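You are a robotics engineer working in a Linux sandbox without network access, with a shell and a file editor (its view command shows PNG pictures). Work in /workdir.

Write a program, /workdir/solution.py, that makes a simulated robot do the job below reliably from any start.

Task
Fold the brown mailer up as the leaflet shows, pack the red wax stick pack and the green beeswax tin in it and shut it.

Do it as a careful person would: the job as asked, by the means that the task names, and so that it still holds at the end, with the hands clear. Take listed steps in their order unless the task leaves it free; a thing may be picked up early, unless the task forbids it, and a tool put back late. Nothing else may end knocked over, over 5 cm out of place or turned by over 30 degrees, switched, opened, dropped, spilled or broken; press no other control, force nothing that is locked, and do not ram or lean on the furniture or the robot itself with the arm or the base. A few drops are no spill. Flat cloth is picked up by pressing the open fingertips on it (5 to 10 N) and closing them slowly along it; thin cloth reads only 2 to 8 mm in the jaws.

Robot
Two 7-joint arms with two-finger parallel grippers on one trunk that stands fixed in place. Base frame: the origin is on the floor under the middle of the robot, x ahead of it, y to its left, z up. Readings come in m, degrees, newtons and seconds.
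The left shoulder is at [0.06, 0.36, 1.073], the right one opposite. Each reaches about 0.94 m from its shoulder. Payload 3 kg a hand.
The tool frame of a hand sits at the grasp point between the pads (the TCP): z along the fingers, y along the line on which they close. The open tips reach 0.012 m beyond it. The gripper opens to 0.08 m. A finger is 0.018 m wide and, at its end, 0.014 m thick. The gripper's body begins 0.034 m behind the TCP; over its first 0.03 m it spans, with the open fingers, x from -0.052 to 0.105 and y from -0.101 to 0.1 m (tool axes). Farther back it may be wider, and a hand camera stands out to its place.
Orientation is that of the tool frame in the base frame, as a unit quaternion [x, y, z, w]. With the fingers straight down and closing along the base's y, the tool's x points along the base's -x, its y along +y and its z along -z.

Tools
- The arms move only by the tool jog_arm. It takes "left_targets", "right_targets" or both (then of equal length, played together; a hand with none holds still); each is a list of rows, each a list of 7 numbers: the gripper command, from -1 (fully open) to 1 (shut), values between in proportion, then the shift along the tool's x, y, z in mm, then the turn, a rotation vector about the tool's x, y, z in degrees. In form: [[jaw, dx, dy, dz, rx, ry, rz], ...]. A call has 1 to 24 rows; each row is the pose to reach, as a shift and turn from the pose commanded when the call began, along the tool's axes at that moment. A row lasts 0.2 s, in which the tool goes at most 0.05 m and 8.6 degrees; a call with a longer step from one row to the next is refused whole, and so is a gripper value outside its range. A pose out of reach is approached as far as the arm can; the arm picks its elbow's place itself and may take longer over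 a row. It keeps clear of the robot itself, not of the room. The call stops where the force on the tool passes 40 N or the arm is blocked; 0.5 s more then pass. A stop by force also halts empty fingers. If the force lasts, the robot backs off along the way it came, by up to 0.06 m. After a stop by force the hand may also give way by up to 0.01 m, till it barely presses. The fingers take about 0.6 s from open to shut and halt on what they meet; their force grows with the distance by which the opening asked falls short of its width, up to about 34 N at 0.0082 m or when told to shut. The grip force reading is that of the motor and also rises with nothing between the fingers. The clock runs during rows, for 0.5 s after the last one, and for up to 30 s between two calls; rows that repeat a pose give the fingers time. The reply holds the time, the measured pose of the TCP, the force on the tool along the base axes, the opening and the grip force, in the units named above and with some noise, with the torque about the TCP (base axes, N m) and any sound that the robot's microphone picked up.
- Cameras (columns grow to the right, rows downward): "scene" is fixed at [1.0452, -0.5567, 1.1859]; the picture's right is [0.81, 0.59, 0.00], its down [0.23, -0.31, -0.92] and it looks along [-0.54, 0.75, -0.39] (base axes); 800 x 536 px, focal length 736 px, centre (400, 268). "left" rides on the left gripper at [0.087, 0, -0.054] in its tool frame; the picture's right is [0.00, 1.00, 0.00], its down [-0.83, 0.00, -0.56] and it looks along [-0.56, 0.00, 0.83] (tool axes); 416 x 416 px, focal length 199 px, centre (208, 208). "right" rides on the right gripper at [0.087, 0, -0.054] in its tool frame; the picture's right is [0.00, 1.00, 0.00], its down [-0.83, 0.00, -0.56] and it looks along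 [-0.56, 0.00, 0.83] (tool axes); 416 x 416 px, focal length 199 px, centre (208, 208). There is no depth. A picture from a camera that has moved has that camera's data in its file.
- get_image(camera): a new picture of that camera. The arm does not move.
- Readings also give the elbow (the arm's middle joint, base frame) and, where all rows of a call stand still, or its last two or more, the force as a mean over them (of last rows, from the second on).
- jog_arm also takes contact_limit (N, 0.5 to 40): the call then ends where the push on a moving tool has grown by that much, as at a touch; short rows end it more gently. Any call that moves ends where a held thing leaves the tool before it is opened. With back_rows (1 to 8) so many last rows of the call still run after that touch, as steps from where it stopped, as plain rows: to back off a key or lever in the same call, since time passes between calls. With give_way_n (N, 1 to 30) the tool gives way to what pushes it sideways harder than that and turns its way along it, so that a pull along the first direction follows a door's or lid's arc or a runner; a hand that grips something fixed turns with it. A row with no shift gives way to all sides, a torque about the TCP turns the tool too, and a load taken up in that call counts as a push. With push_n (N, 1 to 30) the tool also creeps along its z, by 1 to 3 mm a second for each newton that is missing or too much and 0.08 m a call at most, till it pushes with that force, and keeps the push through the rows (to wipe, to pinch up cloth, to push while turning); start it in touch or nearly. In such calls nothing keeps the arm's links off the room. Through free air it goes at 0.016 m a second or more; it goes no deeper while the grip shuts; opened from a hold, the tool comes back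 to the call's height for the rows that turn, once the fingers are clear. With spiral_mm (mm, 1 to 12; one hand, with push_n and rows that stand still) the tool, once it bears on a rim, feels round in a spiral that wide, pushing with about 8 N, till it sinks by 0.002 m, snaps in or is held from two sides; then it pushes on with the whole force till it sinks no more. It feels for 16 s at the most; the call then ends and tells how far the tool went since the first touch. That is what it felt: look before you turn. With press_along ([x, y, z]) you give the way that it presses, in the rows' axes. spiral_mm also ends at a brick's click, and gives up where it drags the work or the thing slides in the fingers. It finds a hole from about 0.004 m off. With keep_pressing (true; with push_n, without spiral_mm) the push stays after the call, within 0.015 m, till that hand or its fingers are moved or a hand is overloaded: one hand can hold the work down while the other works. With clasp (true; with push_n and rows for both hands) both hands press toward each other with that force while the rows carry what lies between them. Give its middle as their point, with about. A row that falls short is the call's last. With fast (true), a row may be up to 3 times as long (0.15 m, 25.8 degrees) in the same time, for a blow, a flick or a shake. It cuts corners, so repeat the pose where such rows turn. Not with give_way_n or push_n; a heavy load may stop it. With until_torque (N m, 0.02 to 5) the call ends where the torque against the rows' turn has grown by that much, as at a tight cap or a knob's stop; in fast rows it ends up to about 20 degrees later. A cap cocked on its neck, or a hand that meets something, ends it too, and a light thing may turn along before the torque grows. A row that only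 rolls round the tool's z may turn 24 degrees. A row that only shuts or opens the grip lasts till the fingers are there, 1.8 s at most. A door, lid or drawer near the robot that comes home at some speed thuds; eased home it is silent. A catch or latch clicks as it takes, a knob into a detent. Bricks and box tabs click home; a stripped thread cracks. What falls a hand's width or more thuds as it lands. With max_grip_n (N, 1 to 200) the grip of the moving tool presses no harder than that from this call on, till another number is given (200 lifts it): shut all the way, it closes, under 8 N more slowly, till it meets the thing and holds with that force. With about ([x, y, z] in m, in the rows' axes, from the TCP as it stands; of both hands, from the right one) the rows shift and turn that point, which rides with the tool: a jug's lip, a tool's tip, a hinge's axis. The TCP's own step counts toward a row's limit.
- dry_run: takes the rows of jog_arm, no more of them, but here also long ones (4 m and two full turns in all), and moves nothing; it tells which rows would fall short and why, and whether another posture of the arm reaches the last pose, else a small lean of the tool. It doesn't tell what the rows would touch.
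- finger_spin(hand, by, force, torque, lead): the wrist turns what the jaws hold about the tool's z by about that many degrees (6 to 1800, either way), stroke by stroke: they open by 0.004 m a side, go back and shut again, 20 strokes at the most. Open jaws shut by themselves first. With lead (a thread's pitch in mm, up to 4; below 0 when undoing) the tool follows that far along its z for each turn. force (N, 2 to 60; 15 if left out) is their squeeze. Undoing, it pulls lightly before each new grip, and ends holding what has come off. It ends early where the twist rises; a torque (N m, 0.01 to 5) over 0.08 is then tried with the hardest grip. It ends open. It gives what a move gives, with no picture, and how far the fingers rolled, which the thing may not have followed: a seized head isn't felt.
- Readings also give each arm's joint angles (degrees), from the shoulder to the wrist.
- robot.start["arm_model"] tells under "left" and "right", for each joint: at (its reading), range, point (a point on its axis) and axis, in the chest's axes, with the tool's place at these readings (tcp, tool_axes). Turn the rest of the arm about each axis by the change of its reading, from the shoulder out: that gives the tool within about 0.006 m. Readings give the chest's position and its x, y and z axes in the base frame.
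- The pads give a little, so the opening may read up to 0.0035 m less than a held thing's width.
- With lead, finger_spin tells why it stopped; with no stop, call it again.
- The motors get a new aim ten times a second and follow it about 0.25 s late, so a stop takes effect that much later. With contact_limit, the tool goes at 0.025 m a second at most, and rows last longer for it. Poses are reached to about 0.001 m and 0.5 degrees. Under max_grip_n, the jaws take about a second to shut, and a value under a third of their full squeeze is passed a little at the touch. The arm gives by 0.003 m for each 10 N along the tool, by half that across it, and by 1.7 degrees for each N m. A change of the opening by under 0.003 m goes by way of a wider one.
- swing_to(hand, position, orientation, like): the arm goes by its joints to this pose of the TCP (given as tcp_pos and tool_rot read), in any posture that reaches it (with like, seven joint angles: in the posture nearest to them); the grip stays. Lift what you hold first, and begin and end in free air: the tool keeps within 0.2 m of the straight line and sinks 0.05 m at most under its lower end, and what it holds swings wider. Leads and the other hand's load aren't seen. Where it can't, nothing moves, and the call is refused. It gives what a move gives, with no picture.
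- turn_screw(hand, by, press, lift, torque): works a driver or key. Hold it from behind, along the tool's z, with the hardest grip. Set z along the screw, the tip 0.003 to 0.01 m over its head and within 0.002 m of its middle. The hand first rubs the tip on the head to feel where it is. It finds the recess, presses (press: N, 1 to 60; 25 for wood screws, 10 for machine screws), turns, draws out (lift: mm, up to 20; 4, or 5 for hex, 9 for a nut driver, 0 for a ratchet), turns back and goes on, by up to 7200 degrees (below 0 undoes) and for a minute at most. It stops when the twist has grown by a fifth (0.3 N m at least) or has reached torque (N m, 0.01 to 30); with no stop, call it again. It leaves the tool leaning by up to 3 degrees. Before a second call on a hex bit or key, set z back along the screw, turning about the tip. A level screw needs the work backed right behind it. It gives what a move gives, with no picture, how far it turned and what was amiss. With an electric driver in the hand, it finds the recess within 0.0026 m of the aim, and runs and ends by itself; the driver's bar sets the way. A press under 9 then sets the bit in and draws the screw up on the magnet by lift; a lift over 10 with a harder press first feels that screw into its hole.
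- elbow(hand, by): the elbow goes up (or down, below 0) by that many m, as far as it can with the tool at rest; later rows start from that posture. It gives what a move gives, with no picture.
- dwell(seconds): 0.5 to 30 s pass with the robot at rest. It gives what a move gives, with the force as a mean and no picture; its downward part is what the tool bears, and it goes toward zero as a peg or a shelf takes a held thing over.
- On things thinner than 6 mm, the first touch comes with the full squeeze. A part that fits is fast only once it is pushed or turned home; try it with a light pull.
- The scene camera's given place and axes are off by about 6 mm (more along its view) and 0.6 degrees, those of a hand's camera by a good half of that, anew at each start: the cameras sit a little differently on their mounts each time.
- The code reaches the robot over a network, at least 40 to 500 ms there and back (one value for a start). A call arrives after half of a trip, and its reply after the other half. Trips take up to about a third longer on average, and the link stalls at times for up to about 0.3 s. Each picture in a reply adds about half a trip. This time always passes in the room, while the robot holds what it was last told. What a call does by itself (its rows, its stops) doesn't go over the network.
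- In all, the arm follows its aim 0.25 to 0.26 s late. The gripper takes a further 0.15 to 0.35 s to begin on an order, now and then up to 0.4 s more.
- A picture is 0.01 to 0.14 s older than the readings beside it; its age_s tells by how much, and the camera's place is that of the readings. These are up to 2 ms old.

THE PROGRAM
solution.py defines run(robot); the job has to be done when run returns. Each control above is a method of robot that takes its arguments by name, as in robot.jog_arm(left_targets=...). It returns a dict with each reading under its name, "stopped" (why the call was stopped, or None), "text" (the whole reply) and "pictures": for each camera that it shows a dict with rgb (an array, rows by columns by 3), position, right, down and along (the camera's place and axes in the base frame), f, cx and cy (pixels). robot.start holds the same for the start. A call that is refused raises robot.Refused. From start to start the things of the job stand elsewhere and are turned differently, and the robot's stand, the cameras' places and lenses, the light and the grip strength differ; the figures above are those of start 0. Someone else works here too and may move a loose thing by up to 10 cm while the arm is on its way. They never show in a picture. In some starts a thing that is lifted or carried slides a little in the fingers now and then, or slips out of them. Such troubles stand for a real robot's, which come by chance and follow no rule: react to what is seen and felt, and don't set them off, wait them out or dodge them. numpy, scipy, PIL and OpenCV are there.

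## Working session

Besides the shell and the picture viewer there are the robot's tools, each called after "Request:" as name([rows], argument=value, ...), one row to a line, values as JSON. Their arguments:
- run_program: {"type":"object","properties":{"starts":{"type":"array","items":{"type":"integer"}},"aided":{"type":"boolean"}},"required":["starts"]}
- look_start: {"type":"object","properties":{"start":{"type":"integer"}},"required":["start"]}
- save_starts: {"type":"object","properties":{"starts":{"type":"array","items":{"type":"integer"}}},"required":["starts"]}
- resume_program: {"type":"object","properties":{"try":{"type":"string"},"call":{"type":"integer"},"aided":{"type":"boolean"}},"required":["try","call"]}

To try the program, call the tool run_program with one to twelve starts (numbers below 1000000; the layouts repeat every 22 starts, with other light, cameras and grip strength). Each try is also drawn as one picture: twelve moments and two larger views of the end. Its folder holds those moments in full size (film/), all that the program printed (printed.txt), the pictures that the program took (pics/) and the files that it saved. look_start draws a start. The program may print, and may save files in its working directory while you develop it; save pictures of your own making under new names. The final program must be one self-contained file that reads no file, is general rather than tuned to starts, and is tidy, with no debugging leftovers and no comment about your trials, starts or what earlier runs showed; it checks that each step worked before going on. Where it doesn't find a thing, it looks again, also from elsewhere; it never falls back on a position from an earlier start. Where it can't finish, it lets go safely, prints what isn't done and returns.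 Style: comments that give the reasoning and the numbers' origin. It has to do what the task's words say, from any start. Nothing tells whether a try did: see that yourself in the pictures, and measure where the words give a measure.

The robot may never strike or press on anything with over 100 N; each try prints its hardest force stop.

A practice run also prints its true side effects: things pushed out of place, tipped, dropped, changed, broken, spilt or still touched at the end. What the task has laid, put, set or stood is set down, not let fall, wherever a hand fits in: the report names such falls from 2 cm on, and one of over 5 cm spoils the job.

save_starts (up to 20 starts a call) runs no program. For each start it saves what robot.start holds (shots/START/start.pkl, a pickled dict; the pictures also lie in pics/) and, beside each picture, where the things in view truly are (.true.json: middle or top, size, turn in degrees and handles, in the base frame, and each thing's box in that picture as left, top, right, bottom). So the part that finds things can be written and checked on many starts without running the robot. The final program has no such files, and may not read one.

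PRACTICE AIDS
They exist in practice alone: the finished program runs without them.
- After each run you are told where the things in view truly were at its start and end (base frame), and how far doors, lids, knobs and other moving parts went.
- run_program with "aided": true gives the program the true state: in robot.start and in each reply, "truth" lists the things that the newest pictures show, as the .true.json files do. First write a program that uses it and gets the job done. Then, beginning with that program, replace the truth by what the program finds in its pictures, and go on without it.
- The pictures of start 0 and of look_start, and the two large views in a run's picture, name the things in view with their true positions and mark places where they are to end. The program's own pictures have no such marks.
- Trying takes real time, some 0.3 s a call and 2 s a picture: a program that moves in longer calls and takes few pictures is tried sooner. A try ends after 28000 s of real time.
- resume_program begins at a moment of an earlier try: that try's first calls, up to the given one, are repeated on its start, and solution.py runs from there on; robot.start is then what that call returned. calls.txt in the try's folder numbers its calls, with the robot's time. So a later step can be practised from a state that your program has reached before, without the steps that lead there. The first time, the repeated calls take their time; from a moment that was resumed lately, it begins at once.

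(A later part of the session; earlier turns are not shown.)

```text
truly, at the start (base frame, m): brown mailer middle [0.672, -0.209, 0.741], turned -32.0 degrees; red wax stick pack middle [0.632, 0.177, 0.748], turned -138.0 degrees; brown mailer inside top [0.675, -0.206, 0.743], turned -32.0 degrees; green beeswax tin middle [0.497, 0.034, 0.749], turned -9.0 degrees; mailer leaflet middle [0.88, 0.133, 0.887], turned -47.0 degrees; brown mailer left front ear middle [0.539, -0.22, 0.741], turned to -0.0 degrees (shut 90.0, open 0.0); brown mailer front wall middle [0.629, -0.278, 0.741], turned to 0.0 degrees (shut 90.0, open 0.0); brown mailer left outer wall middle [0.572, -0.146, 0.741], turned to -0.0 degrees (shut 90.0, open 0.0); brown mailer left wall top middle [0.543, -0.128, 0.741], turned to -0.0 degrees (shut 90.0, open 0.0); brown mailer left inner wall middle [0.515, -0.11, 0.741], turned to -0.0 degrees (shut 90.0, open 0.0); brown mailer right front ear middle [0.721, -0.334, 0.741], turned to -0.0 degrees (shut 90.0, open 0.0); brown mailer left back ear middle [0.624, -0.084, 0.741], turned to 0.0 degrees (shut 90.0, open 0.0); brown mailer left lid wing middle [0.674, -0.019, 0.741], turned to 0.0 degrees (shut 90.0, open 0.0); brown mailer back wall middle [0.716, -0.139, 0.741], turned to -0.0 degrees (shut 90.0, open 0.0); brown mailer right outer wall middle [0.773, -0.272, 0.741], turned to -0.0 degrees (shut 90.0, open 0.0); brown mailer tuck flap middle [0.799, -0.006, 0.741], turned to -0.0 degrees (shut 90.0, open 0.0)
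truly, at the end (base frame, m): brown mailer right wall top middle [0.617, -0.138, 0.803], turned to 90.0 degrees (shut 90.0, open 0.0); brown mailer right outer wall middle [0.618, -0.141, 0.772], turned to 89.5 degrees (shut 90.0, open 0.0); brown mailer right inner wall middle [0.615, -0.134, 0.773], turned to 89.3 degrees (shut 90.0, open 0.0); brown mailer front wall middle [0.537, -0.076, 0.772], turned to 85.9 degrees (shut 90.0, open 0.0); brown mailer lid middle [0.588, -0.058, 0.8], turned to 91.4 degrees (shut 90.0, open 0.0); brown mailer left wall top middle [0.559, 0.023, 0.803], turned to 90.0 degrees (shut 90.0, open 0.0); brown mailer left outer wall middle [0.558, 0.026, 0.772], turned to 89.5 degrees (shut 90.0, open 0.0); brown mailer left inner wall middle [0.561, 0.019, 0.773], turned to 89.3 degrees (shut 90.0, open 0.0)
truly, parts that move: brown mailer left front ear turns from 90 (shut) to 0 (open) degrees: -0 at the start, -22.6 to 163.9 on the way, 89.4 at the end; brown mailer front wall turns from 90 (shut) to 0 (open) degrees: 0 at the start, 0 to 146.4 on the way, 85.9 at the end; brown mailer left outer wall turns from 90 (shut) to 0 (open) degrees: -0 at the start, -0.1 to 90.5 on the way, 89.5 at the end; brown mailer left wall top turns from 90 (shut) to 0 (open) degrees: -0 at the start, -0.9 to 94 on the way, 90 at the end; brown mailer left inner wall turns from 90 (shut) to 0 (open) degrees: -0 at the start, -0 to 136.1 on the way, 89.3 at the end; brown mailer right front ear turns from 90 (shut) to 0 (open) degrees: -0 at the start, -22.6 to 161.4 on the way, 89.5 at the end; brown mailer left back ear turns from 90 (shut) to 0 (open) degrees: 0 at the start, -44.8 to 159.3 on the way, 89.4 at the end; brown mailer left lid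 wing turns from 90 (shut) to 0 (open) degrees: 0 at the start, 0 to 172 on the way, 100.3 at the end
Trouble: the mailer is out of reach

start 64: the program ran to its end; ended at 1238 s after 651 calls; force stops 0; side effects: none; picture: runs/086_start64/film.png
truly, at the start (base frame, m): brown mailer middle [0.598, -0.069, 0.741], turned -128.0 degrees; red wax stick pack middle [0.85, -0.018, 0.748], turned -42.0 degrees; brown mailer inside top [0.601, -0.071, 0.743], turned -128.0 degrees; green beeswax tin middle [0.64, 0.174, 0.749], turned 89.0 degrees; mailer leaflet middle [0.765, -0.382, 0.887], turned -134.0 degrees; brown mailer left front ear middle [0.6, 0.066, 0.741], turned to -0.0 degrees (shut 90.0, open 0.0); brown mailer right lid wing middle [0.666, -0.247, 0.741], turned to 0.0 degrees (shut 90.0, open 0.0); brown mailer right back ear middle [0.596, -0.203, 0.741], turned to 0.0 degrees (shut 90.0, open 0.0); brown mailer front wall middle [0.533, -0.019, 0.741], turned to 0.0 degrees (shut 90.0, open 0.0); brown mailer lid middle [0.726, -0.168, 0.741], turned to -0.0 degrees (shut 90.0, open 0.0); brown mailer back wall middle [0.663, -0.119, 0.741], turned to -0.0 degrees (shut 90.0, open 0.0); brown mailer left outer wall middle [0.671, 0.025, 0.741], turned to -0.0 degrees (shut 90.0, open 0.0); brown mailer left wall top middle [0.692, 0.052, 0.741], turned to -0.0 degrees (shut 90.0, open 0.0); brown mailer right outer wall middle [0.525, -0.163, 0.741], turned to -0.0 degrees (shut 90.0, open 0.0); brown mailer left inner wall middle [0.712, 0.078, 0.741], turned to -0.0 degrees (shut 90.0, open 0.0); brown mailer right wall top middle [0.504, -0.189, 0.741], turned to -0.0 degrees (shut 90.0, open 0.0)
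truly, at the end (base frame, m): brown mailer middle [0.606, -0.028, 0.741], turned -110.0 degrees; thin shelf board middle [0.42, -0.492, 0.789], turned -45.0 degrees; thin shelf board middle [0.39, -0.522, 0.789], turned -45.0 degrees; thin shelf board middle [0.361, -0.552, 0.789], turned -45.0 degrees; scalloped partition middle [0.331, -0.581, 0.789], turned 45.0 degrees; brown mailer right wall top middle [0.577, -0.108, 0.803], turned to 86.5 degrees (shut 90.0, open 0.0); scalloped partition middle [0.301, -0.611, 0.789], turned -135.0 degrees; brown mailer right outer wall middle [0.576, -0.111, 0.772], turned to 89.6 degrees (shut 90.0, open 0.0); brown mailer right inner wall middle [0.578, -0.104, 0.773], turned to 92.8 degrees (shut 90.0, open 0.0); mailer leaflet middle [0.765, -0.382, 0.887], turned -134.0 degrees; brown mailer left wall top middle [0.636, 0.052, 0.802], turned to 93.5 degrees (shut 90.0, open 0.0); brown mailer lid middle [0.607, -0.028, 0.8], turned to 91.5 degrees (shut 90.0, open 0.0); brown mailer front wall middle [0.558, -0.01, 0.772], turned to 89.2 degrees (shut 90.0, open 0.0); brown mailer left outer wall middle [0.637, 0.055, 0.772], turned to 89.6 degrees (shut 90.0, open 0.0)
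truly, parts that move: brown mailer left front ear turns from 90 (shut) to 0 (open) degrees: -0 at the start, -28.6 to 164.2 on the way, 89.4 at the end; brown mailer right lid wing turns from 90 (shut) to 0 (open) degrees: 0 at the start, 0 to 172 on the way, 101.1 at the end; brown mailer right back ear turns from 90 (shut) to 0 (open) degrees: 0 at the start, -29 to 156 on the way, 89.4 at the end; brown mailer front wall turns from 90 (shut) to 0 (open) degrees: 0 at the start, 0 to 148.8 on the way, 89.2 at the end; brown mailer lid turns from 90 (shut) to 0 (open) degrees: -0 at the start, -2.8 to 91.5 on the way, 91.5 at the end; brown mailer back wall turns from 90 (shut) to 0 (open) degrees: -0 at the start, -0.1 to 148.6 on the way, 91.2 at the end; brown mailer left outer wall turns from 90 (shut) to 0 (open) degrees: -0 at the start, -0.1 to 90.5 on the way, 89.6 at the end; brown mailer left wall top turns from 90 (shut) to 0 (open) degrees: -0 at the start, -0.9 to 95 on the way, 93.5 at the end
Trouble: the mailer is out of reach
Trouble: stopped in row 5 (right hand): the held thing left the tool; the commanded pose is now the measured one
Trouble: the wax stick pack is not where it was

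start 65: the program ran to its end; ended at 1019 s after 594 calls; force stops 0; side effects: none; picture: runs/086_start65/film.png
truly, at the start (base frame, m): brown mailer middle [0.349, -0.148, 0.741], turned -90.0 degrees; red wax stick pack middle [0.558, 0.105, 0.748], turned 6.0 degrees; brown mailer inside top [0.353, -0.148, 0.743], turned -90.0 degrees; green beeswax tin middle [0.359, 0.142, 0.749], turned 43.0 degrees; brown mailer right lid wing middle [0.511, -0.247, 0.741], turned to 0.0 degrees (shut 90.0, open 0.0); thin shelf board middle [0.595, -0.501, 0.789], turned 0.0 degrees; brown mailer right back ear middle [0.43, -0.256, 0.741], turned to 0.0 degrees (shut 90.0, open 0.0); brown mailer left lid wing middle [0.511, -0.049, 0.741], turned to 0.0 degrees (shut 90.0, open 0.0); mailer leaflet middle [0.772, -0.167, 0.887], turned -88.0 degrees; brown mailer right inner wall middle [0.349, -0.334, 0.741], turned to -0.0 degrees (shut 90.0, open 0.0); brown mailer right wall top middle [0.349, -0.301, 0.741], turned to -0.0 degrees (shut 90.0, open 0.0); thin shelf board middle [0.595, -0.543, 0.789], turned 0.0 degrees; brown mailer lid middle [0.511, -0.148, 0.741], turned to -0.0 degrees (shut 90.0, open 0.0); brown mailer right outer wall middle [0.349, -0.267, 0.741], turned to -0.0 degrees (shut 90.0, open 0.0); brown mailer tuck flap middle [0.588, -0.148, 0.741], turned to -0.0 degrees (shut 90.0, open 0.0); brown mailer back wall middle [0.431, -0.148, 0.741], turned to -0.0 degrees (shut 90.0, open 0.0)
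truly, at the end (base frame, m): thin shelf board middle [0.595, -0.501, 0.789], turned 0.0 degrees; brown mailer left wall top middle [0.567, 0.116, 0.802], turned to 92.9 degrees (shut 90.0, open 0.0); thin shelf board middle [0.595, -0.543, 0.789], turned 0.0 degrees; brown mailer left outer wall middle [0.567, 0.12, 0.772], turned to 89.6 degrees (shut 90.0, open 0.0); brown mailer left inner wall middle [0.566, 0.113, 0.772], turned to 86.4 degrees (shut 90.0, open 0.0); thin shelf board middle [0.595, -0.585, 0.789], turned 0.0 degrees; brown mailer right wall top middle [0.551, -0.053, 0.802], turned to 91.7 degrees (shut 90.0, open 0.0); brown mailer right outer wall middle [0.551, -0.057, 0.772], turned to 89.6 degrees (shut 90.0, open 0.0); brown mailer front wall middle [0.508, 0.036, 0.772], turned to 89.8 degrees (shut 90.0, open 0.0); brown mailer lid middle [0.56, 0.031, 0.8], turned to 91.9 degrees (shut 90.0, open 0.0); mailer leaflet middle [0.772, -0.167, 0.887], turned -88.0 degrees
truly, parts that move: brown mailer right lid wing turns from 90 (shut) to 0 (open) degrees: 0 at the start, 0 to 172 on the way, 100.6 at the end; brown mailer right back ear turns from 90 (shut) to 0 (open) degrees: 0 at the start, -43 to 159.2 on the way, 89.4 at the end; brown mailer left lid wing turns from 90 (shut) to 0 (open) degrees: 0 at the start, 0 to 172 on the way, 100.4 at the end; brown mailer right inner wall turns from 90 (shut) to 0 (open) degrees: -0 at the start, -0 to 136.9 on the way, 87.6 at the end; brown mailer right wall top turns from 90 (shut) to 0 (open) degrees: -0 at the start, -0.9 to 94.1 on the way, 91.7 at the end; brown mailer lid turns from 90 (shut) to 0 (open) degrees: -0 at the start, -3 to 92 on the way, 91.9 at the end; brown mailer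 right outer wall turns from 90 (shut) to 0 (open) degrees: -0 at the start, -0.2 to 90.5 on the way, 89.6 at the end; brown mailer tuck flap turns from 90 (shut) to 0 (open) degrees: -0 at the start, -0 to 115.6 on the way, 87.6 at the end
```

```bash
cd /workdir/runs; for d in 086_*; do echo "=== $d"; grep -n -E "TROUBLE|NOT DONE|LOST|STOP|GAVE UP|BIG|thud|crack" $d/log.txt | cut -c1-220; tail -1 $d/log.txt; done; cat /tmp/noise.txt | cut -c1-200 | grep -c . ; grep -n "Stop(" /tmp/noise.txt | cut -c1-300; pgrep -fa fake.py
```

```text
=== 086_start44
2:  <0> see red LOST q0.00,0 moved err(-474.9,119.8,-38.0)
4:  <0> see green LOST q0.00,0 moved err(222.1,275.2,0.0)
5:  <0> see green q0.97,57 moved err(1.7,5.0,-0.0) BIG
9:  <2> see green q0.78,175 moved err(3.1,2.7,-0.0) BIG
12:  <2> see green q0.81,180 err(4.3,1.7,-0.0) BIG
25:  <3> see green q0.85,51 err(4.3,-0.4,-0.0) BIG
35:  <5> see green q0.79,85 moved err(1.9,3.7,-0.0) BIG
95:TROUBLE injected
100:NOT DONE the right back ear
128:  <32> see red q0.79,88 moved err(1.4,8.5,-9.0) BIG
132:  <33> see red q0.78,73 moved err(0.6,5.3,-7.5) BIG
168:  [411] STOP stopped in row 6 (right hand): the held thing left the tool; the commanded pose is now the measured one
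170:  [417] STOP stopped in row 4 (right hand): the held thing left the tool; the commanded pose is now the measured one
real 2463 cpu 143
=== 086_start45
2:  <0> see red LOST q0.00,0 moved err(-569.9,16.6,-13.0)
4:  <0> see green LOST q0.00,0 moved err(742.4,-94.3,-0.0)
136:TROUBLE injected
139:NOT DONE the left front ear
177:  [437] STOP stopped in row 2 (right hand): limit at 40 N 
178:  [442] STOP stopped in row 3 (right hand): limit at 42 N 
179:  [443] STOP stopped in row 12 (right hand): limit at 42 N 
180:TROUBLE a hand met something
183:NOT DONE the right side wall
184:TROUBLE the mailer is out of reach
real 2879 cpu 148
=== 086_start47
2:  <0> see red LOST q0.00,0 moved err(-396.0,283.3,-68.0)
4:  <0> see green LOST q0.00,0 moved err(173.5,343.0,0.0)
59:  <8> see red q0.89,64 err(2.2,4.4,0.2) BIG
61:  <9> see red q0.88,63 err(2.2,4.6,0.4) BIG
75:  <13> see red q0.97,64 err(2.0,4.1,-0.8) BIG
76:  <13> see green q1.00,34 err(4.9,-4.2,-0.0) BIG
81:  <14> see green q0.92,33 err(4.2,-6.2,-0.0) BIG
107:  <21> see green q0.91,40 err(2.3,-3.4,-0.0) BIG
115:  <23> see green q0.86,49 err(3.6,-5.7,-0.0) BIG
125:TROUBLE injected
128:NOT DONE the right front ear
133:TROUBLE injected
135:  <28> see red q0.83,86 moved err(1.8,8.5,-17.0) BIG
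137:NOT DONE the right front ear
141:  <29> see red q0.84,48 err(4.2,11.8,-16.8) BIG
145:  <30> see red q0.85,52 err(4.0,9.5,-13.7) BIG
151:  <31> see red q0.84,84 err(1.7,7.1,-8.3) BIG
187:  [395] STOP stopped in row 4 (left hand): the held thing left the tool; the commanded pose is now the measured one
205:  [437] STOP stopped in row 6 (right hand): the held thing left the tool; the commanded pose is now the measured one
207:  [442] STOP stopped in row 5 (right hand): the held thing left the tool; the commanded pose is now the measured one
208:  [444] STOP stopped in row 1 (right hand): the held thing left the tool; the commanded pose is now the measured one
209:  [446] STOP stopped in row 1 (right hand): the held thing left the tool; the commanded pose is now the measured one
220:  <43> see green q0.92,33 err(5.9,-1.3,-0.0) BIG
223:  <44> see green q0.92,33 err(7.0,-2.9,-0.0) BIG
224:  <45> see red q0.85,78 err(1.8,4.3,-1.5) BIG
225:  <45> see green q1.00,36 err(6.9,-3.9,-0.0) BIG
229:  <46> see green q0.85,55 err(4.2,-0.6,-0.0) BIG
240:  <50> see green LOST q0.73,11 moved err(5.0,0.0,-0.0)
242:  <51> see green q0.87,46 err(6.7,-3.2,-0.0) BIG
245:  <52> see green q0.83,60 err(4.7,-0.7,-0.0) BIG
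246:  <52> see red q0.94,51 err(-0.7,4.8,-0.8) BIG
248:  <53> see red q0.96,50 err(-0.8,5.3,-1.6) BIG
279:  [605] STOP stopped in row 3 (right hand): the held thing left the tool; the commanded pose is now the measured one
real 2620 cpu 173
=== 086_start52
2:  <0> see red LOST q0.00,0 moved err(516.0,257.9,9.0)
4:  <0> see green LOST q0.00,0 moved err(-444.2,-106.9,-0.0)
5:  <0> see green q0.82,41 moved err(-0.6,4.4,-0.0) BIG
29:  <4> see green q0.83,48 moved err(-1.2,4.0,-0.0) BIG
56:  <13> see green q1.00,36 err(-2.4,4.0,-0.0) BIG
86:  <21> see green q0.83,60 err(-2.5,3.9,-0.0) BIG
89:  <22> see green q0.94,45 err(-3.2,4.0,-0.0) BIG
95:  <23> see green q0.86,31 err(-5.7,9.2,-0.0) BIG
107:  <26> see red q0.84,47 err(3.9,1.1,-0.2) BIG
114:TROUBLE injected
119:NOT DONE the left back ear
124:TROUBLE injected
127:NOT DONE the left back ear
167:  <39> see green q0.76,41 moved err(-3.9,1.7,-0.0) BIG
173:  <40> see green q0.82,59 moved err(-4.2,1.2,-0.0) BIG
186:  <41> see green q0.92,33 err(-3.3,4.2,-0.0) BIG
207:  <49> see green q0.83,54 err(-3.4,3.0,-0.0) BIG
212:  <51> see red q1.00,46 err(-2.1,3.5,0.2) BIG
real 2506 cpu 144
=== 086_start53
2:  <0> see red LOST q0.00,0 moved err(652.1,-256.9,-38.0)
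4:  <0> see green LOST q0.00,0 moved err(-102.4,493.9,0.0)
135:  [337] STOP stopped in row 5 (left hand): the held thing left the tool; the commanded pose is now the measured one
137:  [342] STOP stopped in row 5 (left hand): the held thing left the tool; the commanded pose is now the measured one
138:  [343] STOP stopped in row 6 (left hand): the held thing left the tool; the commanded pose is now the measured one
139:  [344] STOP stopped in row 5 (left hand): the held thing left the tool; the commanded pose is now the measured one
140:  [346] STOP stopped in row 1 (left hand): the held thing left the tool; the commanded pose is now the measured one
141:  [347] STOP stopped in row 3 (left hand): the held thing left the tool; the commanded pose is now the measured one
142:  [348] STOP stopped in row 3 (left hand): the held thing left the tool; the commanded pose is now the measured one
143:  [349] STOP stopped in row 3 (left hand): the held thing left the tool; the commanded pose is now the measured one
144:  [350] STOP stopped in row 3 (left hand): the held thing left the tool; the commanded pose is now the measured one
145:TROUBLE a hand met something
146:  [352] STOP stopped in row 2 (left hand): the held thing left the tool; the commanded pose is now the measured one
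147:  [353] STOP stopped in row 5 (left hand): the held thing left the tool; the commanded pose is now the measured one
148:  [354] STOP stopped in row 2 (left hand): the held thing left the tool; the commanded pose is now the measured one
149:  [355] STOP stopped in row 2 (left hand): the held thing left the tool; the commanded pose is now the measured one
150:  [357] STOP stopped in row 3 (left hand): the held thing left the tool; the commanded pose is now the measured one
153:NOT DONE the left side wall
154:TROUBLE the mailer is out of reach
163:  [386] STOP stopped in row 9 (left hand): the force on the tool changed by as much as was asked; the commanded pose now li
173:  [411] STOP stopped in row 6 (left hand): the held thing left the tool; the commanded pose is now the measured one
174:  [412] STOP stopped in row 2 (left hand): the held thing left the tool; the commanded pose is now the measured one
192:  [456] STOP stopped in row 6 (right hand): the held thing left the tool; the commanded pose is now the measured one
193:  [460] STOP stopped in row 5 (right hand): the held thing left the tool; the commanded pose is now the measured one
194:  [462] STOP stopped in row 1 (right hand): the held thing left the tool; the commanded pose is now the measured one
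196:  [465] STOP stopped in row 1 (right hand): the held thing left the tool; the commanded pose is now the measured one
197:  [466] STOP stopped in row 2 (right hand): the held thing left the tool; the commanded pose is now the measured one
198:  [467] STOP stopped in row 2 (right hand): the held thing left the tool; the commanded pose is now the measured one
199:  [468] STOP stopped in row 2 (right hand): the held thing left the tool; the commanded pose is now the measured one
200:  [470] STOP stopped in row 1 (right hand): the held thing left the tool; the commanded pose is now the measured one
real 2972 cpu 148
=== 086_start55
2:  <0> see red LOST q0.00,0 moved err(-641.4,-228.5,8.0)
4:  <0> see green LOST q0.00,0 moved err(-53.6,559.9,0.0)
51:  <9> see green q0.89,32 err(3.2,-5.6,-0.0) BIG
61:  <10> see green q0.90,43 err(1.5,-5.5,-0.0) BIG
66:  <11> see green q1.00,36 err(3.0,-6.5,-0.0) BIG
72:  <12> see green q1.00,72 err(4.8,-6.4,-0.0) BIG
78:  <13> see green q0.97,35 err(4.0,-6.6,-0.0) BIG
108:  <21> see green q0.78,45 moved err(5.7,-4.1,-0.0) BIG
116:  <23> see green q1.00,55 err(6.6,-4.8,-0.0) BIG
149:  <31> see green q1.00,35 err(3.6,-5.9,-0.0) BIG
203:  <42> see green q0.79,30 moved err(4.2,-4.5,-0.0) BIG
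real 2582 cpu 147
=== 086_start56
2:  <0> see red LOST q0.00,0 moved err(403.0,325.5,20.0)
3:  <0> see red q0.54,56 moved err(27.3,-0.3,4.6) BIG
4:  <0> see green LOST q0.00,0 moved err(-323.7,41.8,-0.0)
34:  [53] STOP stopped in row 9 (left hand): the force on the tool changed by as much as was asked; the commanded pose now li
56:  <12> see green q1.00,72 err(-4.3,2.0,-0.0) BIG
84:  <20> see green q0.86,68 err(-4.0,1.6,-0.0) BIG
88:  <21> see green q1.00,36 err(-3.9,1.5,-0.0) BIG
94:  <22> see green q0.86,68 err(-4.0,1.8,-0.0) BIG
98:  <23> see green q0.83,54 err(-4.3,1.8,-0.0) BIG
104:  <24> see green q0.96,54 err(-4.4,1.9,-0.0) BIG
108:  <25> see green q1.00,36 err(-4.1,1.7,-0.0) BIG
113:TROUBLE the mailer is out of reach
128:  <29> see green q0.98,60 err(-4.4,1.4,-0.0) BIG
132:  <30> see green q0.98,41 err(-4.3,2.0,-0.0) BIG
138:  <31> see green q0.98,59 err(-4.6,2.0,-0.0) BIG
146:  [333] STOP stopped in row 3 (left hand): the held thing left the tool; the commanded pose is now the measured one
147:  [334] STOP stopped in row 7 (left hand): the held thing left the tool; the commanded pose is now the measured one
148:  [335] STOP stopped in row 5 (left hand): the held thing left the tool; the commanded pose is now the measured one
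154:  <32> see green q1.00,36 err(-4.5,2.2,-0.0) BIG
160:  <33> see green q1.00,36 err(-4.6,2.1,-0.0) BIG
166:  [379] STOP stopped in row 2 (right hand): the held thing left the tool; the commanded pose is now the measured one
168:  [383] STOP stopped in row 5 (right hand): the held thing left the tool; the commanded pose is now the measured one
175:  <34> see green q1.00,36 err(-4.4,2.1,-0.0) BIG
178:  <35> see green q1.00,36 err(-4.5,2.2,-0.0) BIG
real 2374 cpu 133
=== 086_start57
2:  <0> see red LOST q0.00,0 moved err(-669.5,12.7,-15.0)
4:  <0> see green LOST q0.00,0 moved err(-508.1,-163.8,0.0)
91:  <20> see red q1.00,66 err(3.0,-2.7,-0.7) BIG
150:  [367] STOP stopped in row 4 (left hand): the held thing left the tool; the commanded pose is now the measured one
166:  [408] STOP stopped in row 2 (right hand): the held thing left the tool; the commanded pose is now the measured one
real 2373 cpu 141
=== 086_start59
2:  <0> see red LOST q0.00,0 moved err(-355.3,-427.0,35.0)
4:  <0> see green LOST q0.00,0 moved err(-146.6,-372.8,0.0)
86:TROUBLE the wax stick pack is not where it was
164:TROUBLE the mailer is out of reach
214:  [397] STOP stopped in row 4 (left hand): the held thing left the tool; the commanded pose is now the measured one
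223:TROUBLE the mailer is out of reach
243:  [465] STOP stopped in row 5 (right hand): the held thing left the tool; the commanded pose is now the measured one
real 2859 cpu 215
=== 086_start61
2:  <0> see red LOST q0.00,0 moved err(588.1,-291.4,-42.0)
4:  <0> see green LOST q0.00,0 moved err(-485.6,-111.3,0.0)
23:  <3> see red q0.93,67 err(4.0,0.3,-0.5) BIG
80:  [149] STOP stopped in row 2 (left hand): limit at 40 N 
154:TROUBLE the mailer is out of reach
183:  [437] STOP stopped in row 5 (left hand): the held thing left the tool; the commanded pose is now the measured one
224:  [520] STOP stopped in row 7 (right hand): the held thing left the tool; the commanded pose is now the measured one
276:  [654] STOP stopped in row 2 (left hand): the held thing left the tool; the commanded pose is now the measured one
277:  [655] STOP stopped in row 6 (left hand): the held thing left the tool; the commanded pose is now the measured one
real 2749 cpu 150
=== 086_start64
2:  <0> see red LOST q0.00,0 moved err(-643.7,-555.4,42.0)
4:  <0> see green LOST q0.00,0 moved err(-185.1,636.9,-0.0)
36:  <6> see red q0.99,76 err(2.7,-3.0,-0.1) BIG
54:  <11> see red q1.00,82 err(2.3,-3.6,-0.7) BIG
57:  <12> see red q0.88,114 err(1.8,-3.6,-0.4) BIG
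98:  <23> see green q0.91,52 err(-6.7,-1.3,-0.0) BIG
107:  <25> see green q0.90,62 err(-5.4,-2.0,-0.0) BIG
113:TROUBLE the mailer is out of reach
129:  <31> see green q0.94,32 moved err(-6.2,-1.1,-0.0) BIG
132:  <32> see green q0.92,33 err(-6.5,-1.2,-0.0) BIG
136:  <33> see green q0.82,54 err(-6.5,-2.5,-0.0) BIG
145:  <35> see green q0.88,37 err(-8.4,-6.0,-0.0) BIG
149:  <36> see green q0.97,35 err(-10.4,-8.8,-0.0) BIG
158:  <38> see green q0.94,34 moved err(-6.9,-1.8,-0.0) BIG
181:  <41> see green q0.93,39 err(-6.6,-1.2,-0.0) BIG
207:  [473] STOP stopped in row 5 (right hand): the held thing left the tool; the commanded pose is now the measured one
208:TROUBLE stopped in row 5 (right hand): the held thing left the tool; the commanded pose is now the measured one
216:TROUBLE the wax stick pack is not where it was
234:  <59> see green q0.88,56 err(-6.5,-1.5,-0.0) BIG
235:  <60> see green q0.81,52 err(-6.2,-0.7,-0.0) BIG
real 2887 cpu 164
=== 086_start65
2:  <0> see red LOST q0.00,0 moved err(-565.9,-46.1,-6.0)
4:  <0> see green LOST q0.00,0 moved err(-359.4,141.0,-0.0)
5:  <0> see green LOST q0.14,5 moved err(-18.9,-9.9,0.0)
9:  <2> see green LOST q0.00,0 moved err(-33.6,-303.2,0.0)
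207:  [417] STOP stopped in row 5 (right hand): the held thing left the tool; the commanded pose is now the measured one
208:  [418] STOP stopped in row 4 (right hand): the held thing left the tool; the commanded pose is now the measured one
real 2564 cpu 198
66
5:N1 20 red[ 62. -69.] g(22,16,344,112) drbyfr17** foea19 foea12 Stop('there is no room to work on the mailer') [[605.0, -30.0, -110.0]]  46s
8:N1 21 red[-46. -87.] slbl11* g(24,19,272,88) seas12 r(15,0,377,16) Stop('there is no room to work on the mailer') [[500.0, 45.0, -45.0], [470.0, -15.0, -45.0], [485.0, 0.0, -95.0], [575.0, -30.0, -85.0], [575.0, -30.0, -85.0], [560.0, 30.0, -95.0]]  203s
29:N2 14 red[93. 26.] stfr15 g(21,21,353,64)* r(22,22,299,99)* foea18 foea14 foea12********** Stop('there is no room to work on the mailer') [[545.0, -30.0, -85.0]]  61s
52:N3 21 red[-70.  62.] r(20,20,426,56) g(51,21,53,96) Stop('there is no room to work on the mailer') [[515.0, 60.0, -50.0], [455.0, -15.0, -50.0], [515.0, 0.0, -105.0], [575.0, -30.0, -85.0], [575.0, -30.0, -85.0], [560.0, 30.0, -95.0]]  183s
```

```bash
cd /workdir/runs; sed -n 160,200p 086_start45/log.txt | cut -c1-200; echo ------; sed -n 122,178p 086_start53/log.txt | cut -c1-200
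```

```text
[395] 834s toggled l(-233,-22,43|-10,-1,8) r(159,0.7,5.7|7,-3,22) lwt=11 liw=34 box(-1,0,-0)
[399] 845s 3/4 l(-122,-22,80|-2,-1,0) r(159,0.9,5.6|6,-6,26) B=88 low=58 lwt=8 liw=69 row=2 box(-1,-0,1) t2
[400] 848s level l(-72,-23,55|-1,1,2) r(159,0.9,5.6|7,-6,26) B=90 low=90 lwt=12 liw=86 row=-0 box(-1,0,1)
[402] 852s down l(-69,-22,33|-0,1,2) r(208,-0.3,46|-1,1,1) low=87 lwt=9 liw=126 box(0,-0,-0)
[406] 861s pinch 13.0 l(-69,-21,28|-4,-0,8) r(208,-0.4,46|-0,-0,0) low=90 lwt=44 liw=127 box(14,1,-0)
[412] 874s pinch 10.5 l(-69,-21,26|-0,0,0) r(208,-0.4,46|0,-0,-0) lwt=53 liw=123 box(16,2,-0)
[414] 878s bear 8.8 c0 l(-69,-21,22|-0,2,8) r(208,-0.5,46|-0,-0,0) lwt=60 liw=120 box(17,2,-0)
[415] 880s bear 8.8 c0 l(-69,-22,21|1,1,12) r(208,-0.5,46|0,-0,-0)  box(16,2,-0)
[416] 881s bear 8.8 c0 l(-69,-22,21|-5,-2,20) r(208,-0.7,47|-0,-0,-0) lwt=63 liw=117 box(17,2,-0)
  [417] heard: click
[417] 883s bear 9.7 c1 l(-70,-21,19|-2,-3,22) r(208,-0.7,47|-0,0,-0) B=88 lwt=80 liw=100 box(17,2,-0) t1
  <40> see brown q0.93,225 err(0.2,0.4,0.2)
[423] 889s after l(-69,-22,100|-0,1,0) r(208,-0.3,46|-0,0,0) lwt=78 box(16,2,-0)
[423] CHECKPOINT 11
[423] == roll_side m30 ['right', 1, True] [587. -77. -86.] real 2060
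  routes [('left', 41, 140, 0), ('right', 43, 0, 0)]
  <41> see brown q0.98,326 err(0.1,0.9,0.2)
  [437] STOP stopped in row 2 (right hand): limit at 40 N 
  [442] STOP stopped in row 3 (right hand): limit at 42 N 
  [443] STOP stopped in row 12 (right hand): limit at 42 N 
TROUBLE a hand met something
  <42> see brown q0.95,342 err(0.2,1.0,0.3) row-1/0 rwt1/-1 riw0/1
[452] 939s after l(-125,-18,149|-1,0,-0) r(258,-20,149|0,0,-0)  box(4,-0,-0)
NOT DONE the right side wall
TROUBLE the mailer is out of reach
  routes [('left', 48, 0, 0), ('right', 83, 0, 0)]
  <43> see brown q0.96,478 err(0.1,1.4,0.3)
   here [589. -81. -86.] [30]
[457] == set_aside m22 ['right', 0, 0, 16] [ 579. -367. -168.] real 2173
  routes [('right', 81, 0, 0)]
  <44> see red q0.97,172 err(-0.9,-0.6,0.2)
  <45> see red q0.93,153 err(-0.3,-0.6,-0.1)
[468] 968s grip 43.4 r(6.5,0.3,5.7|0,0,-0)  box(-68,-278,82)
[470] 973s grip 43.4 r(73,0.0,5.7|-1,0,0)  box(-68,-278,82)
   aside red now 21 then 21 apart 193 edge 47
  <46> see red q0.98,115 err(-0.3,-0.6,0.2)
[475] == roll_side m30 ['right', 1, True] [589. -81. -86.] real 2217
  routes [('left', 41, 0, 0), ('right', 82, 0, 0)]
  <47> see brown q0.96,324 err(0.5,1.0,0.3)
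[494] 1015s squeeze 6.8 l(-129,-20,62|-7,-4,25) r(251,-22,1.3|11,-1,0)  box(1,-0,-0)
[496] 1019s toggled l(-130,-20,62|-7,-4,25) r(232,-21,44|11,-2,9) rwt=8 riw=38 box(1,-0,-0)
------
[296] 633s front up l(-35,-64,45|-0,-1,0) r(160,0.4,5.9|-0,-8,21) F=88 box(-1,-1,-0)
[299] 642s back up l(-25,65,197|0,-0,-0) r(160,0.5,6.0|-0,-7,21) B=89 box(-1,-0,-0)
  <32> see brown q0.96,279 err(0.3,1.0,0.1) F88/88 B89/89
[305] 647s after l(-24,94,246|1,-0,-0) r(160,0.0,97|-0,0,0)  box(-1,-0,-0)
[305] CHECKPOINT 10
[305] == roll_side m30 ['left', -1, False] [596. -14. -70.] real 1622
  routes [('left', 39, 140, 70), ('right', 58, 140, 70)]
  <33> see brown q0.95,295 err(0.2,1.1,-0.0)
[326] 688s squeeze 4.3 l(-251,-21,0.7|-11,-1,4) r(159,0.9,5.8|2,-5,20)  box(-1,0,0)
[328] 692s toggled l(-233,-21,43|-9,-1,7) r(160,1.5,5.8|4,-3,19) lwt=12 liw=33 box(0,-0,0)
[332] 704s 3/4 l(-121,-22,79|-1,-0,0) r(160,1.7,5.8|3,-3,21) B=87 low=63 lwt=8 liw=62 row=2 box(1,1,0) t2
[333] 706s level l(-72,-22,53|-1,1,2) r(160,1.7,5.8|4,-3,20) B=89 low=90 lwt=12 liw=90 row=-0 box(0,-0,0)
[335] 711s down l(-69,-22,33|0,-0,-0) r(207,-0.1,47|0,-0,0) lfe=89 low=87 lwt=9 liw=126 box(1,-0,0)
  [337] STOP stopped in row 5 (left hand): the held thing left the tool; the commanded pose is now the measured one
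[341] 722s pinch 9.7 l(-69,-22,25|-1,0,3) r(207,-0.1,47|0,-0,0) low=90 lwt=56 liw=122 box(16,0,0)
  [342] STOP stopped in row 5 (left hand): the held thing left the tool; the commanded pose is now the measured one
  [343] STOP stopped in row 6 (left hand): the held thing left the tool; the commanded pose is now the measured one
  [344] STOP stopped in row 5 (left hand): the held thing left the tool; the commanded pose is now the measured one
  [346] STOP stopped in row 1 (left hand): the held thing left the tool; the commanded pose is now the measured one
  [347] STOP stopped in row 3 (left hand): the held thing left the tool; the commanded pose is now the measured one
  [348] STOP stopped in row 3 (left hand): the held thing left the tool; the commanded pose is now the measured one
  [349] STOP stopped in row 3 (left hand): the held thing left the tool; the commanded pose is now the measured one
  [350] STOP stopped in row 3 (left hand): the held thing left the tool; the commanded pose is now the measured one
TROUBLE a hand met something
  [352] STOP stopped in row 2 (left hand): the held thing left the tool; the commanded pose is now the measured one
  [353] STOP stopped in row 5 (left hand): the held thing left the tool; the commanded pose is now the measured one
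  [354] STOP stopped in row 2 (left hand): the held thing left the tool; the commanded pose is now the measured one
  [355] STOP stopped in row 2 (left hand): the held thing left the tool; the commanded pose is now the measured one
  [357] STOP stopped in row 3 (left hand): the held thing left the tool; the commanded pose is now the measured one
  <34> see brown q0.94,336 moved err(0.4,1.5,0.1) low52/52 lwt24/34 liw95/76
[367] 762s after l(-68,-21,151|-0,0,-1) r(214,0.4,150|-0,0,-0) B=87 lbe=88 low=52 lwt=34 liw=76 box(22,6,1)
NOT DONE the left side wall
TROUBLE the mailer is out of reach
  routes [('left', 69, 70, 0), ('right', 63, 0, 0)]
  <35> see brown q0.94,519 err(1.3,1.9,0.1) liw93/76
   here [611. -33. -69.] [30, 30]
[373] == set_aside m22 ['left', 0, 0, 16] [525. 244. -45.] real 1977
  routes [('left', 69, 0, 0)]
  <36> see green q1.00,72 err(1.8,0.2,0.0)
  <37> see green q1.00,72 err(1.3,-0.0,0.0)
[384] 800s grip 52.1 l(0.0,0.1,6.7|-0,0,0)  box(255,-136,-24)
  [386] STOP stopped in row 9 (left hand): the force on the tool changed by as much as was asked; the commanded pose now li
[386] 805s grip 52.1 l(17,-113,6.5|0,0,0)  box(255,-136,-24)
   aside green now 21 then 21 apart 123 edge 38
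  <38> see green q1.00,68 err(1.8,-0.1,0.0)
[391] == roll_side m30 ['left', -1, False] [611. -32. -69.] real 2027
  routes [('left', 66, 0, 0), ('right', 59, 0, 70)]
  <39> see brown q0.89,279 err(0.2,1.3,0.1) liw92/76
[404] 846s level l(-72,-22,53|-1,-1,0) r(160,0.8,5.8|-1,-8,24) low=88 box(-0,-1,-0)
[405] 849s held down l(-70,-22,38|-1,-0,-0) r(160,0.9,5.8|-1,-8,24) lwt=38 liw=91 box(-0,-1,-0)
[407] 852s down l(-69,-21,33|-1,1,-1) r(209,-0.1,44|-0,0,-0) low=85 liw=99 box(2,-1,-0)
  [411] STOP stopped in row 6 (left hand): the held thing left the tool; the commanded pose is now the measured one
  [412] STOP stopped in row 2 (left hand): the held thing left the tool; the commanded pose is now the measured one
[414] 865s pinch 9.2 l(-68,-23,25|-0,-1,-0) r(209,-0.1,44|0,0,0) lbe=90 low=90 lwt=58 liw=121 box(17,-2,-0)
[416] 868s bear 9.3 c0 l(-69,-22,21|-1,-1,11) r(209,-0.3,45|-0,0,0) lwt=61 liw=119 box(17,-2,-0)
[417] 870s bear 9.3 c0 l(-69,-22,21|-0,-0,16) r(209,-0.4,45|0,0,-0) lwt=62 liw=117 box(17,-2,-0)
[418] 872s bear 9.3 c0 l(-69,-22,20|-4,-0,22) r(209,-0.4,45|0,-0,-0) lwt=72 liw=108 box(17,-1,-0)
```

```bash
cd /workdir; sed -n 1,260p src/d_robot.py
```

```text
from c_sight import *  #DEV


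# ---------------------------------------------------------------------------------------------
# The robot
# ---------------------------------------------------------------------------------------------

TIP = T((0, 0, 12))  # the fingertips' end, from the TCP
SHOULDER = {'left': A([60, 360, 1073]), 'right': A([60, -360, 1073])}
DOWN = A([0., 0., -1.])
# Rows of Arm.balls: 6 fingers, 14 gripper body, then its box, camera, stalk and grip, the wrist, the links.
OWN_CAMERA, LINKS = [21, 22], 23
# The forked forearm as spheres: mm to the side of the wrist, mm back from it, radius.
FOREARM = A([(0, 0, 52), (40, 0, 52), (80, 0, 50), (85, 60, 40), (70, 120, 40), (30, 180, 52), (0, 240, 60), (0, 310, 60)])
# A resting hand waits in front of its shoulder, with its camera on the table's middle.
REST = {h: T((405, 345 * s, 1010), axes(DOWN, (-cd(55), s * sd(55), 0))) for h, s in zip(HANDS, (1, -1))}


def with_rest(poses):
    """Add the hands without work. One rests higher and farther out while the other works on its side."""
    def rest(h, s):
        crowded = other(h) in poses and s * poses[other(h)][1, 3] > 130
        return T((10, 150 * s, 100)) @ REST[h] if crowded else REST[h]

    return {h: poses[h] if h in poses else rest(h, s) for h, s in zip(HANDS, (1, -1))}


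@functools.cache
def hand_balls(opening, side):
    """Spheres that cover a hand and its wrist, in the frame of its fingertips."""
    balls = [(0, s * (opening / 2 + y), -d, r) for s in (-1, 1) for y, d, r in ((7, 9, 9), (9, 23, 10), (13, 37, 13))]
    balls += [(0, y, -d, r) for y in np.linspace(-77, 77, 7) for d, r in ((68, 23), (96, 28))]
    balls += [(-36, 0, -76, 22), (88, 0, -82, 22), (55, 0, -100, 16), (0, 68 * side, -145, 24)]
    balls += [(0, 0, -d, 46) for d in (150, 185, 220, 256)]
    return A(balls, float)


class Arm:
    """Kinematics of one arm, from the model that the robot gives at the start. q may be a stack of joint sets."""

    def __init__(self, start, hand):
        model = start['arm_model'][hand]
        chest = T(A(start['chest position']) * 1000, A(start['chest axes']).T)
        self.side = 1 if hand == 'left' else -1
        self.at, self.range = A(model['at']), A(model['range'])
        self.range[3, 1] = 163  # bent further, the forearm comes too near the upper arm
        self.tool = chest @ T(A(model['tcp']) * 1000, axes(model['tool_axes'][2], model['tool_axes'][0])) @ TIP
        axis, point = unit(A(model['axis']) @ chest[:3, :3].T), apply(chest, A(model['point']) * 1000)
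        self.lines = np.stack([np.c_[axis, np.zeros(7)], np.c_[point, np.ones(7)]], -1)
        self.twist = A([T(np.cross(p, a), np.cross(np.eye(3), a)) for a, p in zip(axis, point)])
        self.twist[:, 3, 3] = 0

    def forward(self, q):
        """The hand's pose, and each joint's axis and a point on it."""
        d = np.radians(q - self.at)[..., None, None]
        F = np.eye(4) + np.sin(d) * self.twist + (1 - np.cos(d)) * (self.twist @ self.twist)
        for i in range(1, 7):
            F[..., i, :, :] = F[..., i - 1, :, :] @ F[..., i, :, :]
        placed = F[..., :3, :] @ self.lines
        return F[..., 6, :, :] @ self.tool, placed[..., 0], placed[..., 1]

    def jacobian(self, M, axis, point):
        return np.concatenate([cross(axis, M[..., None, :3, 3] - point) / 1000, .3 * axis], -1)

    def inverse(self, q, goal):
        """The joints near q that reach goal, and the miss in mm (a radian counts as 300)."""
        for _ in range(7):
            M, axis, point = self.forward(q)
            D = goal[..., :3, :3] @ M[..., :3, :3].swapaxes(-1, -2)
            turn = D[..., [2, 0, 1], [1, 2, 0]] - D[..., [1, 2, 0], [2, 0, 1]]
            miss = np.concatenate([(goal - M)[..., :3, 3] / 1000, .15 * turn], -1)
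            if np.abs(miss).max() < 3e-4:
                break
            J = self.jacobian(M, axis, point)
            dq = np.degrees(J @ np.linalg.solve(J.swapaxes(-1, -2) @ J + 1e-4 * np.eye(6), miss[..., None]))[..., 0]
            q = np.clip(q + dq / np.maximum(1, np.abs(dq).max(-1, keepdims=True) / 15), *self.range.T)
        return q, np.linalg.norm(miss, axis=-1) * 1000

    def follow(self, q, goal):
        """The joints after a straight move to goal, and the worst miss on the way."""
        M, worst = self.forward(q)[0], 0
        n = int(max(gap(M, goal) / A([50, 12]))) + 1
        for k in range(n):
            q, miss = self.inverse(q, lerp(M, goal, (k + 1) / n))
            worst = max(worst, miss)
        return q, worst

    def elbow_out(self, q):
        """How far the elbow is swung outward about the line from the shoulder to the wrist."""
        point = self.forward(q)[2]
        line, elbow = unit(point[..., 4, :] - point[..., 0, :]), point[..., 3, :] - point[..., 0, :]
        out = unit(cross(line, DOWN))
        return np.degrees(np.arctan2(self.side * (elbow * out).sum(-1), (elbow * cross(line, out)).sum(-1)))

    def postures(self, goal):
        """Joint sets that reach goal, with the elbow swung outward by 10 to 85 degrees."""
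        q = A([-25., 40, 55, 115, -30, 65, -45])  # hand down over the table, far from all limits
        q, _ = self.follow(q, T(goal[:3, 3], axes(goal[:3, 2], self.forward(q)[0][:3, 0])))
        q[6] = -45
        start, swings, q = self.forward(q)[0], A([40, 55, 25, 70, 10, 85]), np.tile(q, (6, 1))
        for _ in range(12):
            # Along the joint motion that leaves the hand at rest.
            idle = np.linalg.svd(self.jacobian(*self.forward(q)))[0][..., -1]
            now = self.elbow_out(q)
            rate = (self.elbow_out(q + .1 * idle) - now) / .1
            q, _ = self.inverse(np.clip(q + idle * np.clip((swings - now) / rate, -14, 14)[:, None], *self.range.T), start)
        x, y, _ = (goal[:3, 0] @ self.forward(q)[0][:, :3, :3]).T
        q[:, 6] = wrap(q[:, 6] - self.side * np.degrees(np.arctan2(y, x)) + 45) - 45
        # The shoulder reaches the same place with its second joint bent the other way.
        q = np.vstack([q, q * (1, -1, 1, 1, 1, 1, 1) - 180 * np.sign(q) * (1, 0, 1, 0, 0, 0, 0)])
        q, miss = self.inverse(q, goal)
        return q[(miss < 1) & (self.margin(q) > 3)]

    def margin(self, q):
        return np.minimum(q - self.range[:, 0], self.range[:, 1] - q).min(-1)

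    def balls(self, q, opening):
        """Spheres that cover the arm from the elbow on."""
        M, axis, point = self.forward(q)
        hand = hand_balls(opening, self.side)
        elbow, wrist, along, fork = point[..., 3:4, :], point[..., 4:5, :], axis[..., 4:5, :], -self.side * axis[..., 5:6, :]
        along = along * np.sign((along * (wrist - elbow)).sum(-1, keepdims=True))
        centres = np.concatenate([hand[:, :3] @ M[..., :3, :3].swapaxes(-1, -2) + M[..., None, :3, 3],
                                  wrist + FOREARM[:, :1] * fork - FOREARM[:, 1:2] * along,
                                  (wrist + M[..., None, :3, 3] - 219 * M[..., None, :3, 2]) / 2, elbow], -2)
        radii = np.concatenate([hand[:, 3], FOREARM[:, 2], (50, 75)])
        return np.concatenate([centres, np.broadcast_to(radii[:, None], (*centres.shape[:-1], 1))], -1)


def in_sight(camera, balls):
    """The arms' spheres that may stand in a camera's way, with more for the upper arms and the elbows' caps."""
    upper = [np.linspace((*SHOULDER[h], 80), (*balls[h][-1, :3], 115), 4) for h in HANDS]
    return np.vstack([np.delete(balls[h], OWN_CAMERA if h == camera else [], 0) for h in HANDS] + upper)


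class Rig:
    """The robot, moved by poses in the base frame, and what it knows of its surroundings."""
    real = True

    def __init__(self, robot):
        self.robot, self.last = robot, dict(robot.start)
        self.arms = {h: Arm(robot.start, h) for h in HANDS}
        self.cameras = Cameras()
        self.cmd = {h: self.pose(h) for h in HANDS}
        self.open = {h: 80 for h in HANDS}
        self.box, self.goods = Mailer('the mailer'), make_goods()
        self.held = None    # the good that a hand carries
        self.grasp = None   # that hand, and the good's pose in its frame
        self.table = None   # pose of the table top's middle
        self.fixed = []     # blocks round the leaflet and the furniture
        self.postures = []  # the joints in which the coming step may begin, best first
        self.arrived = None  # checks, before the hands touch it, that the thing is still where it was seen
        self.clicks = 0
        self.failures = 0   # of the fold in hand
        self.berth = 4      # that a folding hand gives the goods; wider once a hand has met something

    def take(self, reply):
        self.last = {k: v for k, v in self.last.items() if 'mean' not in k} | reply
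        self.clicks += bool(re.search('heard:.*click', reply['text']))
        return reply

    def pose(self, h):
        return T(A(self.last[h + '_tcp_pos']) * 1000, Rotation.from_quat(self.last[h + '_tool_rot']).as_matrix()) @ TIP

    def joints(self, h):
        return A(self.last[h + '_joint angles'])

    def width(self, h):
        return self.last[h + '_gripper_width'] * 1000

    def force(self, h):
        return A(self.last.get(h + '_mean force', self.last[h + '_ft_force']))

    def balls(self, h):
        return self.arms[h].balls(self.joints(h), self.width(h))

    def dwell(self, seconds):
        self.take(self.robot.dwell(seconds=seconds))

    def view(self, name, picture=None):
        picture = picture or self.take(self.robot.get_image(camera=name))['pictures'][name]
        return View(self.cameras[name], picture, in_sight(name, {h: self.balls(h) for h in HANDS}))

    def jog(self, rows, **options):
        """One call of jog_arm through these poses; gives why it stopped early, if it did."""
        for h, poses in rows.items():
            jaw = float(np.clip(1 - self.open[h] / 40, -1, 1))
            steps = [TIP @ inv(self.cmd[h]) @ M @ inv(TIP) for M in poses]
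            options[h + '_targets'] = [[jaw, *D[:3, 3].tolist(), *Rotation.from_matrix(D[:3, :3]).as_rotvec(degrees=True).tolist()]
                                       for D in steps]
        stopped = self.take(self.robot.jog_arm(**options))['stopped']
        self.cmd.update({h: poses[-1] for h, poses in rows.items()})
        if stopped:
            # After a stop the robot counts from where the hands really are.
            both = 'passed its limit' in stopped or 'left the tool' in stopped
            self.cmd.update({h: self.pose(h) for h in (HANDS if both else rows)})
        for h in rows:
            # The arm gives by up to 0.5 mm a newton; a wider gap means that it can't follow.
            if (gap(self.cmd[h], self.pose(h)) > A([8, 3]) + np.linalg.norm(self.force(h)) * A([.5, .1])).any():
                self.st(f'held back {A(gap(self.cmd[h], self.pose(h)))} {self.joints(h)}')  #DEV
                self.cmd[h], stopped = self.pose(h), 'a hand is held back'
        return stopped

    def move(self, paths, step=40, turn=8, opening=None, hold=0, **options):
        """Take each hand through its poses, at most step mm and turn degrees a row, then hold some rows."""
        rows = rows_of(self, paths, opening, step, turn)
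        rows += [rows[-1]] * hold
        done = jolts = 0
        while done < len(rows):
            left = len(rows) - done
            batch, before = rows[done:done + (left if left <= 24 else min(24, left - 4))], dict(self.cmd)
            stopped = self.jog({h: [row[h] for row in batch] for h in paths}, **options)
            if not stopped:
                done += len(batch)
                continue
            row = re.search(r'row (\d+)', stopped)
            good = int(row[1]) - 1 if row else len(batch) - 1
            done += good
            if 'passed its limit' in stopped:  # a brief jolt, as when a finger sticks and slips
                jolts += 2 if any(h + ' hand' in stopped for h in paths) else 1
            elif 'left the tool' in stopped and self.held is None:  # card that was leaning on a finger has come off it
                jolts += .5
            else:
                raise Amiss(stopped)
            if jolts > 3 or not self.regain(before | (batch[good - 1] if good else {})):
                self.berth = 8
                raise Amiss('a hand met something')

    def regain(self, poses):
        """A stop takes the pressure off both hands: bring them back gently."""
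        for _ in range(4):
            n = min(24, int(max(gap(self.cmd[h], poses[h])[0] for h in HANDS) / 1.5) + 2)
            stopped = self.jog({h: [lerp(self.cmd[h], poses[h], (k + 1) / n) for k in range(n)] for h in HANDS})
            if not stopped or 'left the tool' not in stopped:
                break
        return not stopped

    def nudge(self, h, shift, **options):
        self.move({h: T(shift) @ self.cmd[h]}, **options)

    def settle(self, h, goal):
        """Go to goal with the height true to 0.5 mm, which friction in the joints doesn't give at once."""
        self.move({h: goal}, step=1, hold=1)
        for _ in range(3):
            high = self.pose(h)[2, 3] - goal[2, 3]
            if abs(high) < .5:
                break
            self.nudge(h, .8 * high * DOWN, step=.7, hold=1)

    def press(self, h, newtons, way=DOWN, rate=3.5, most=5, step=.7, travel=13):
        """Creep along way until the hand pushes with that force; rate is the stiffness in N/mm."""
        gone = 0
        for _ in range(7):
            lack = newtons + self.force(h) @ way
            if lack < .15 * newtons:
                return
            if gone > travel:
                break
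            gone += min(lack / rate, most)
            self.nudge(h, way * min(lack / rate, most), step=step, hold=2)
```

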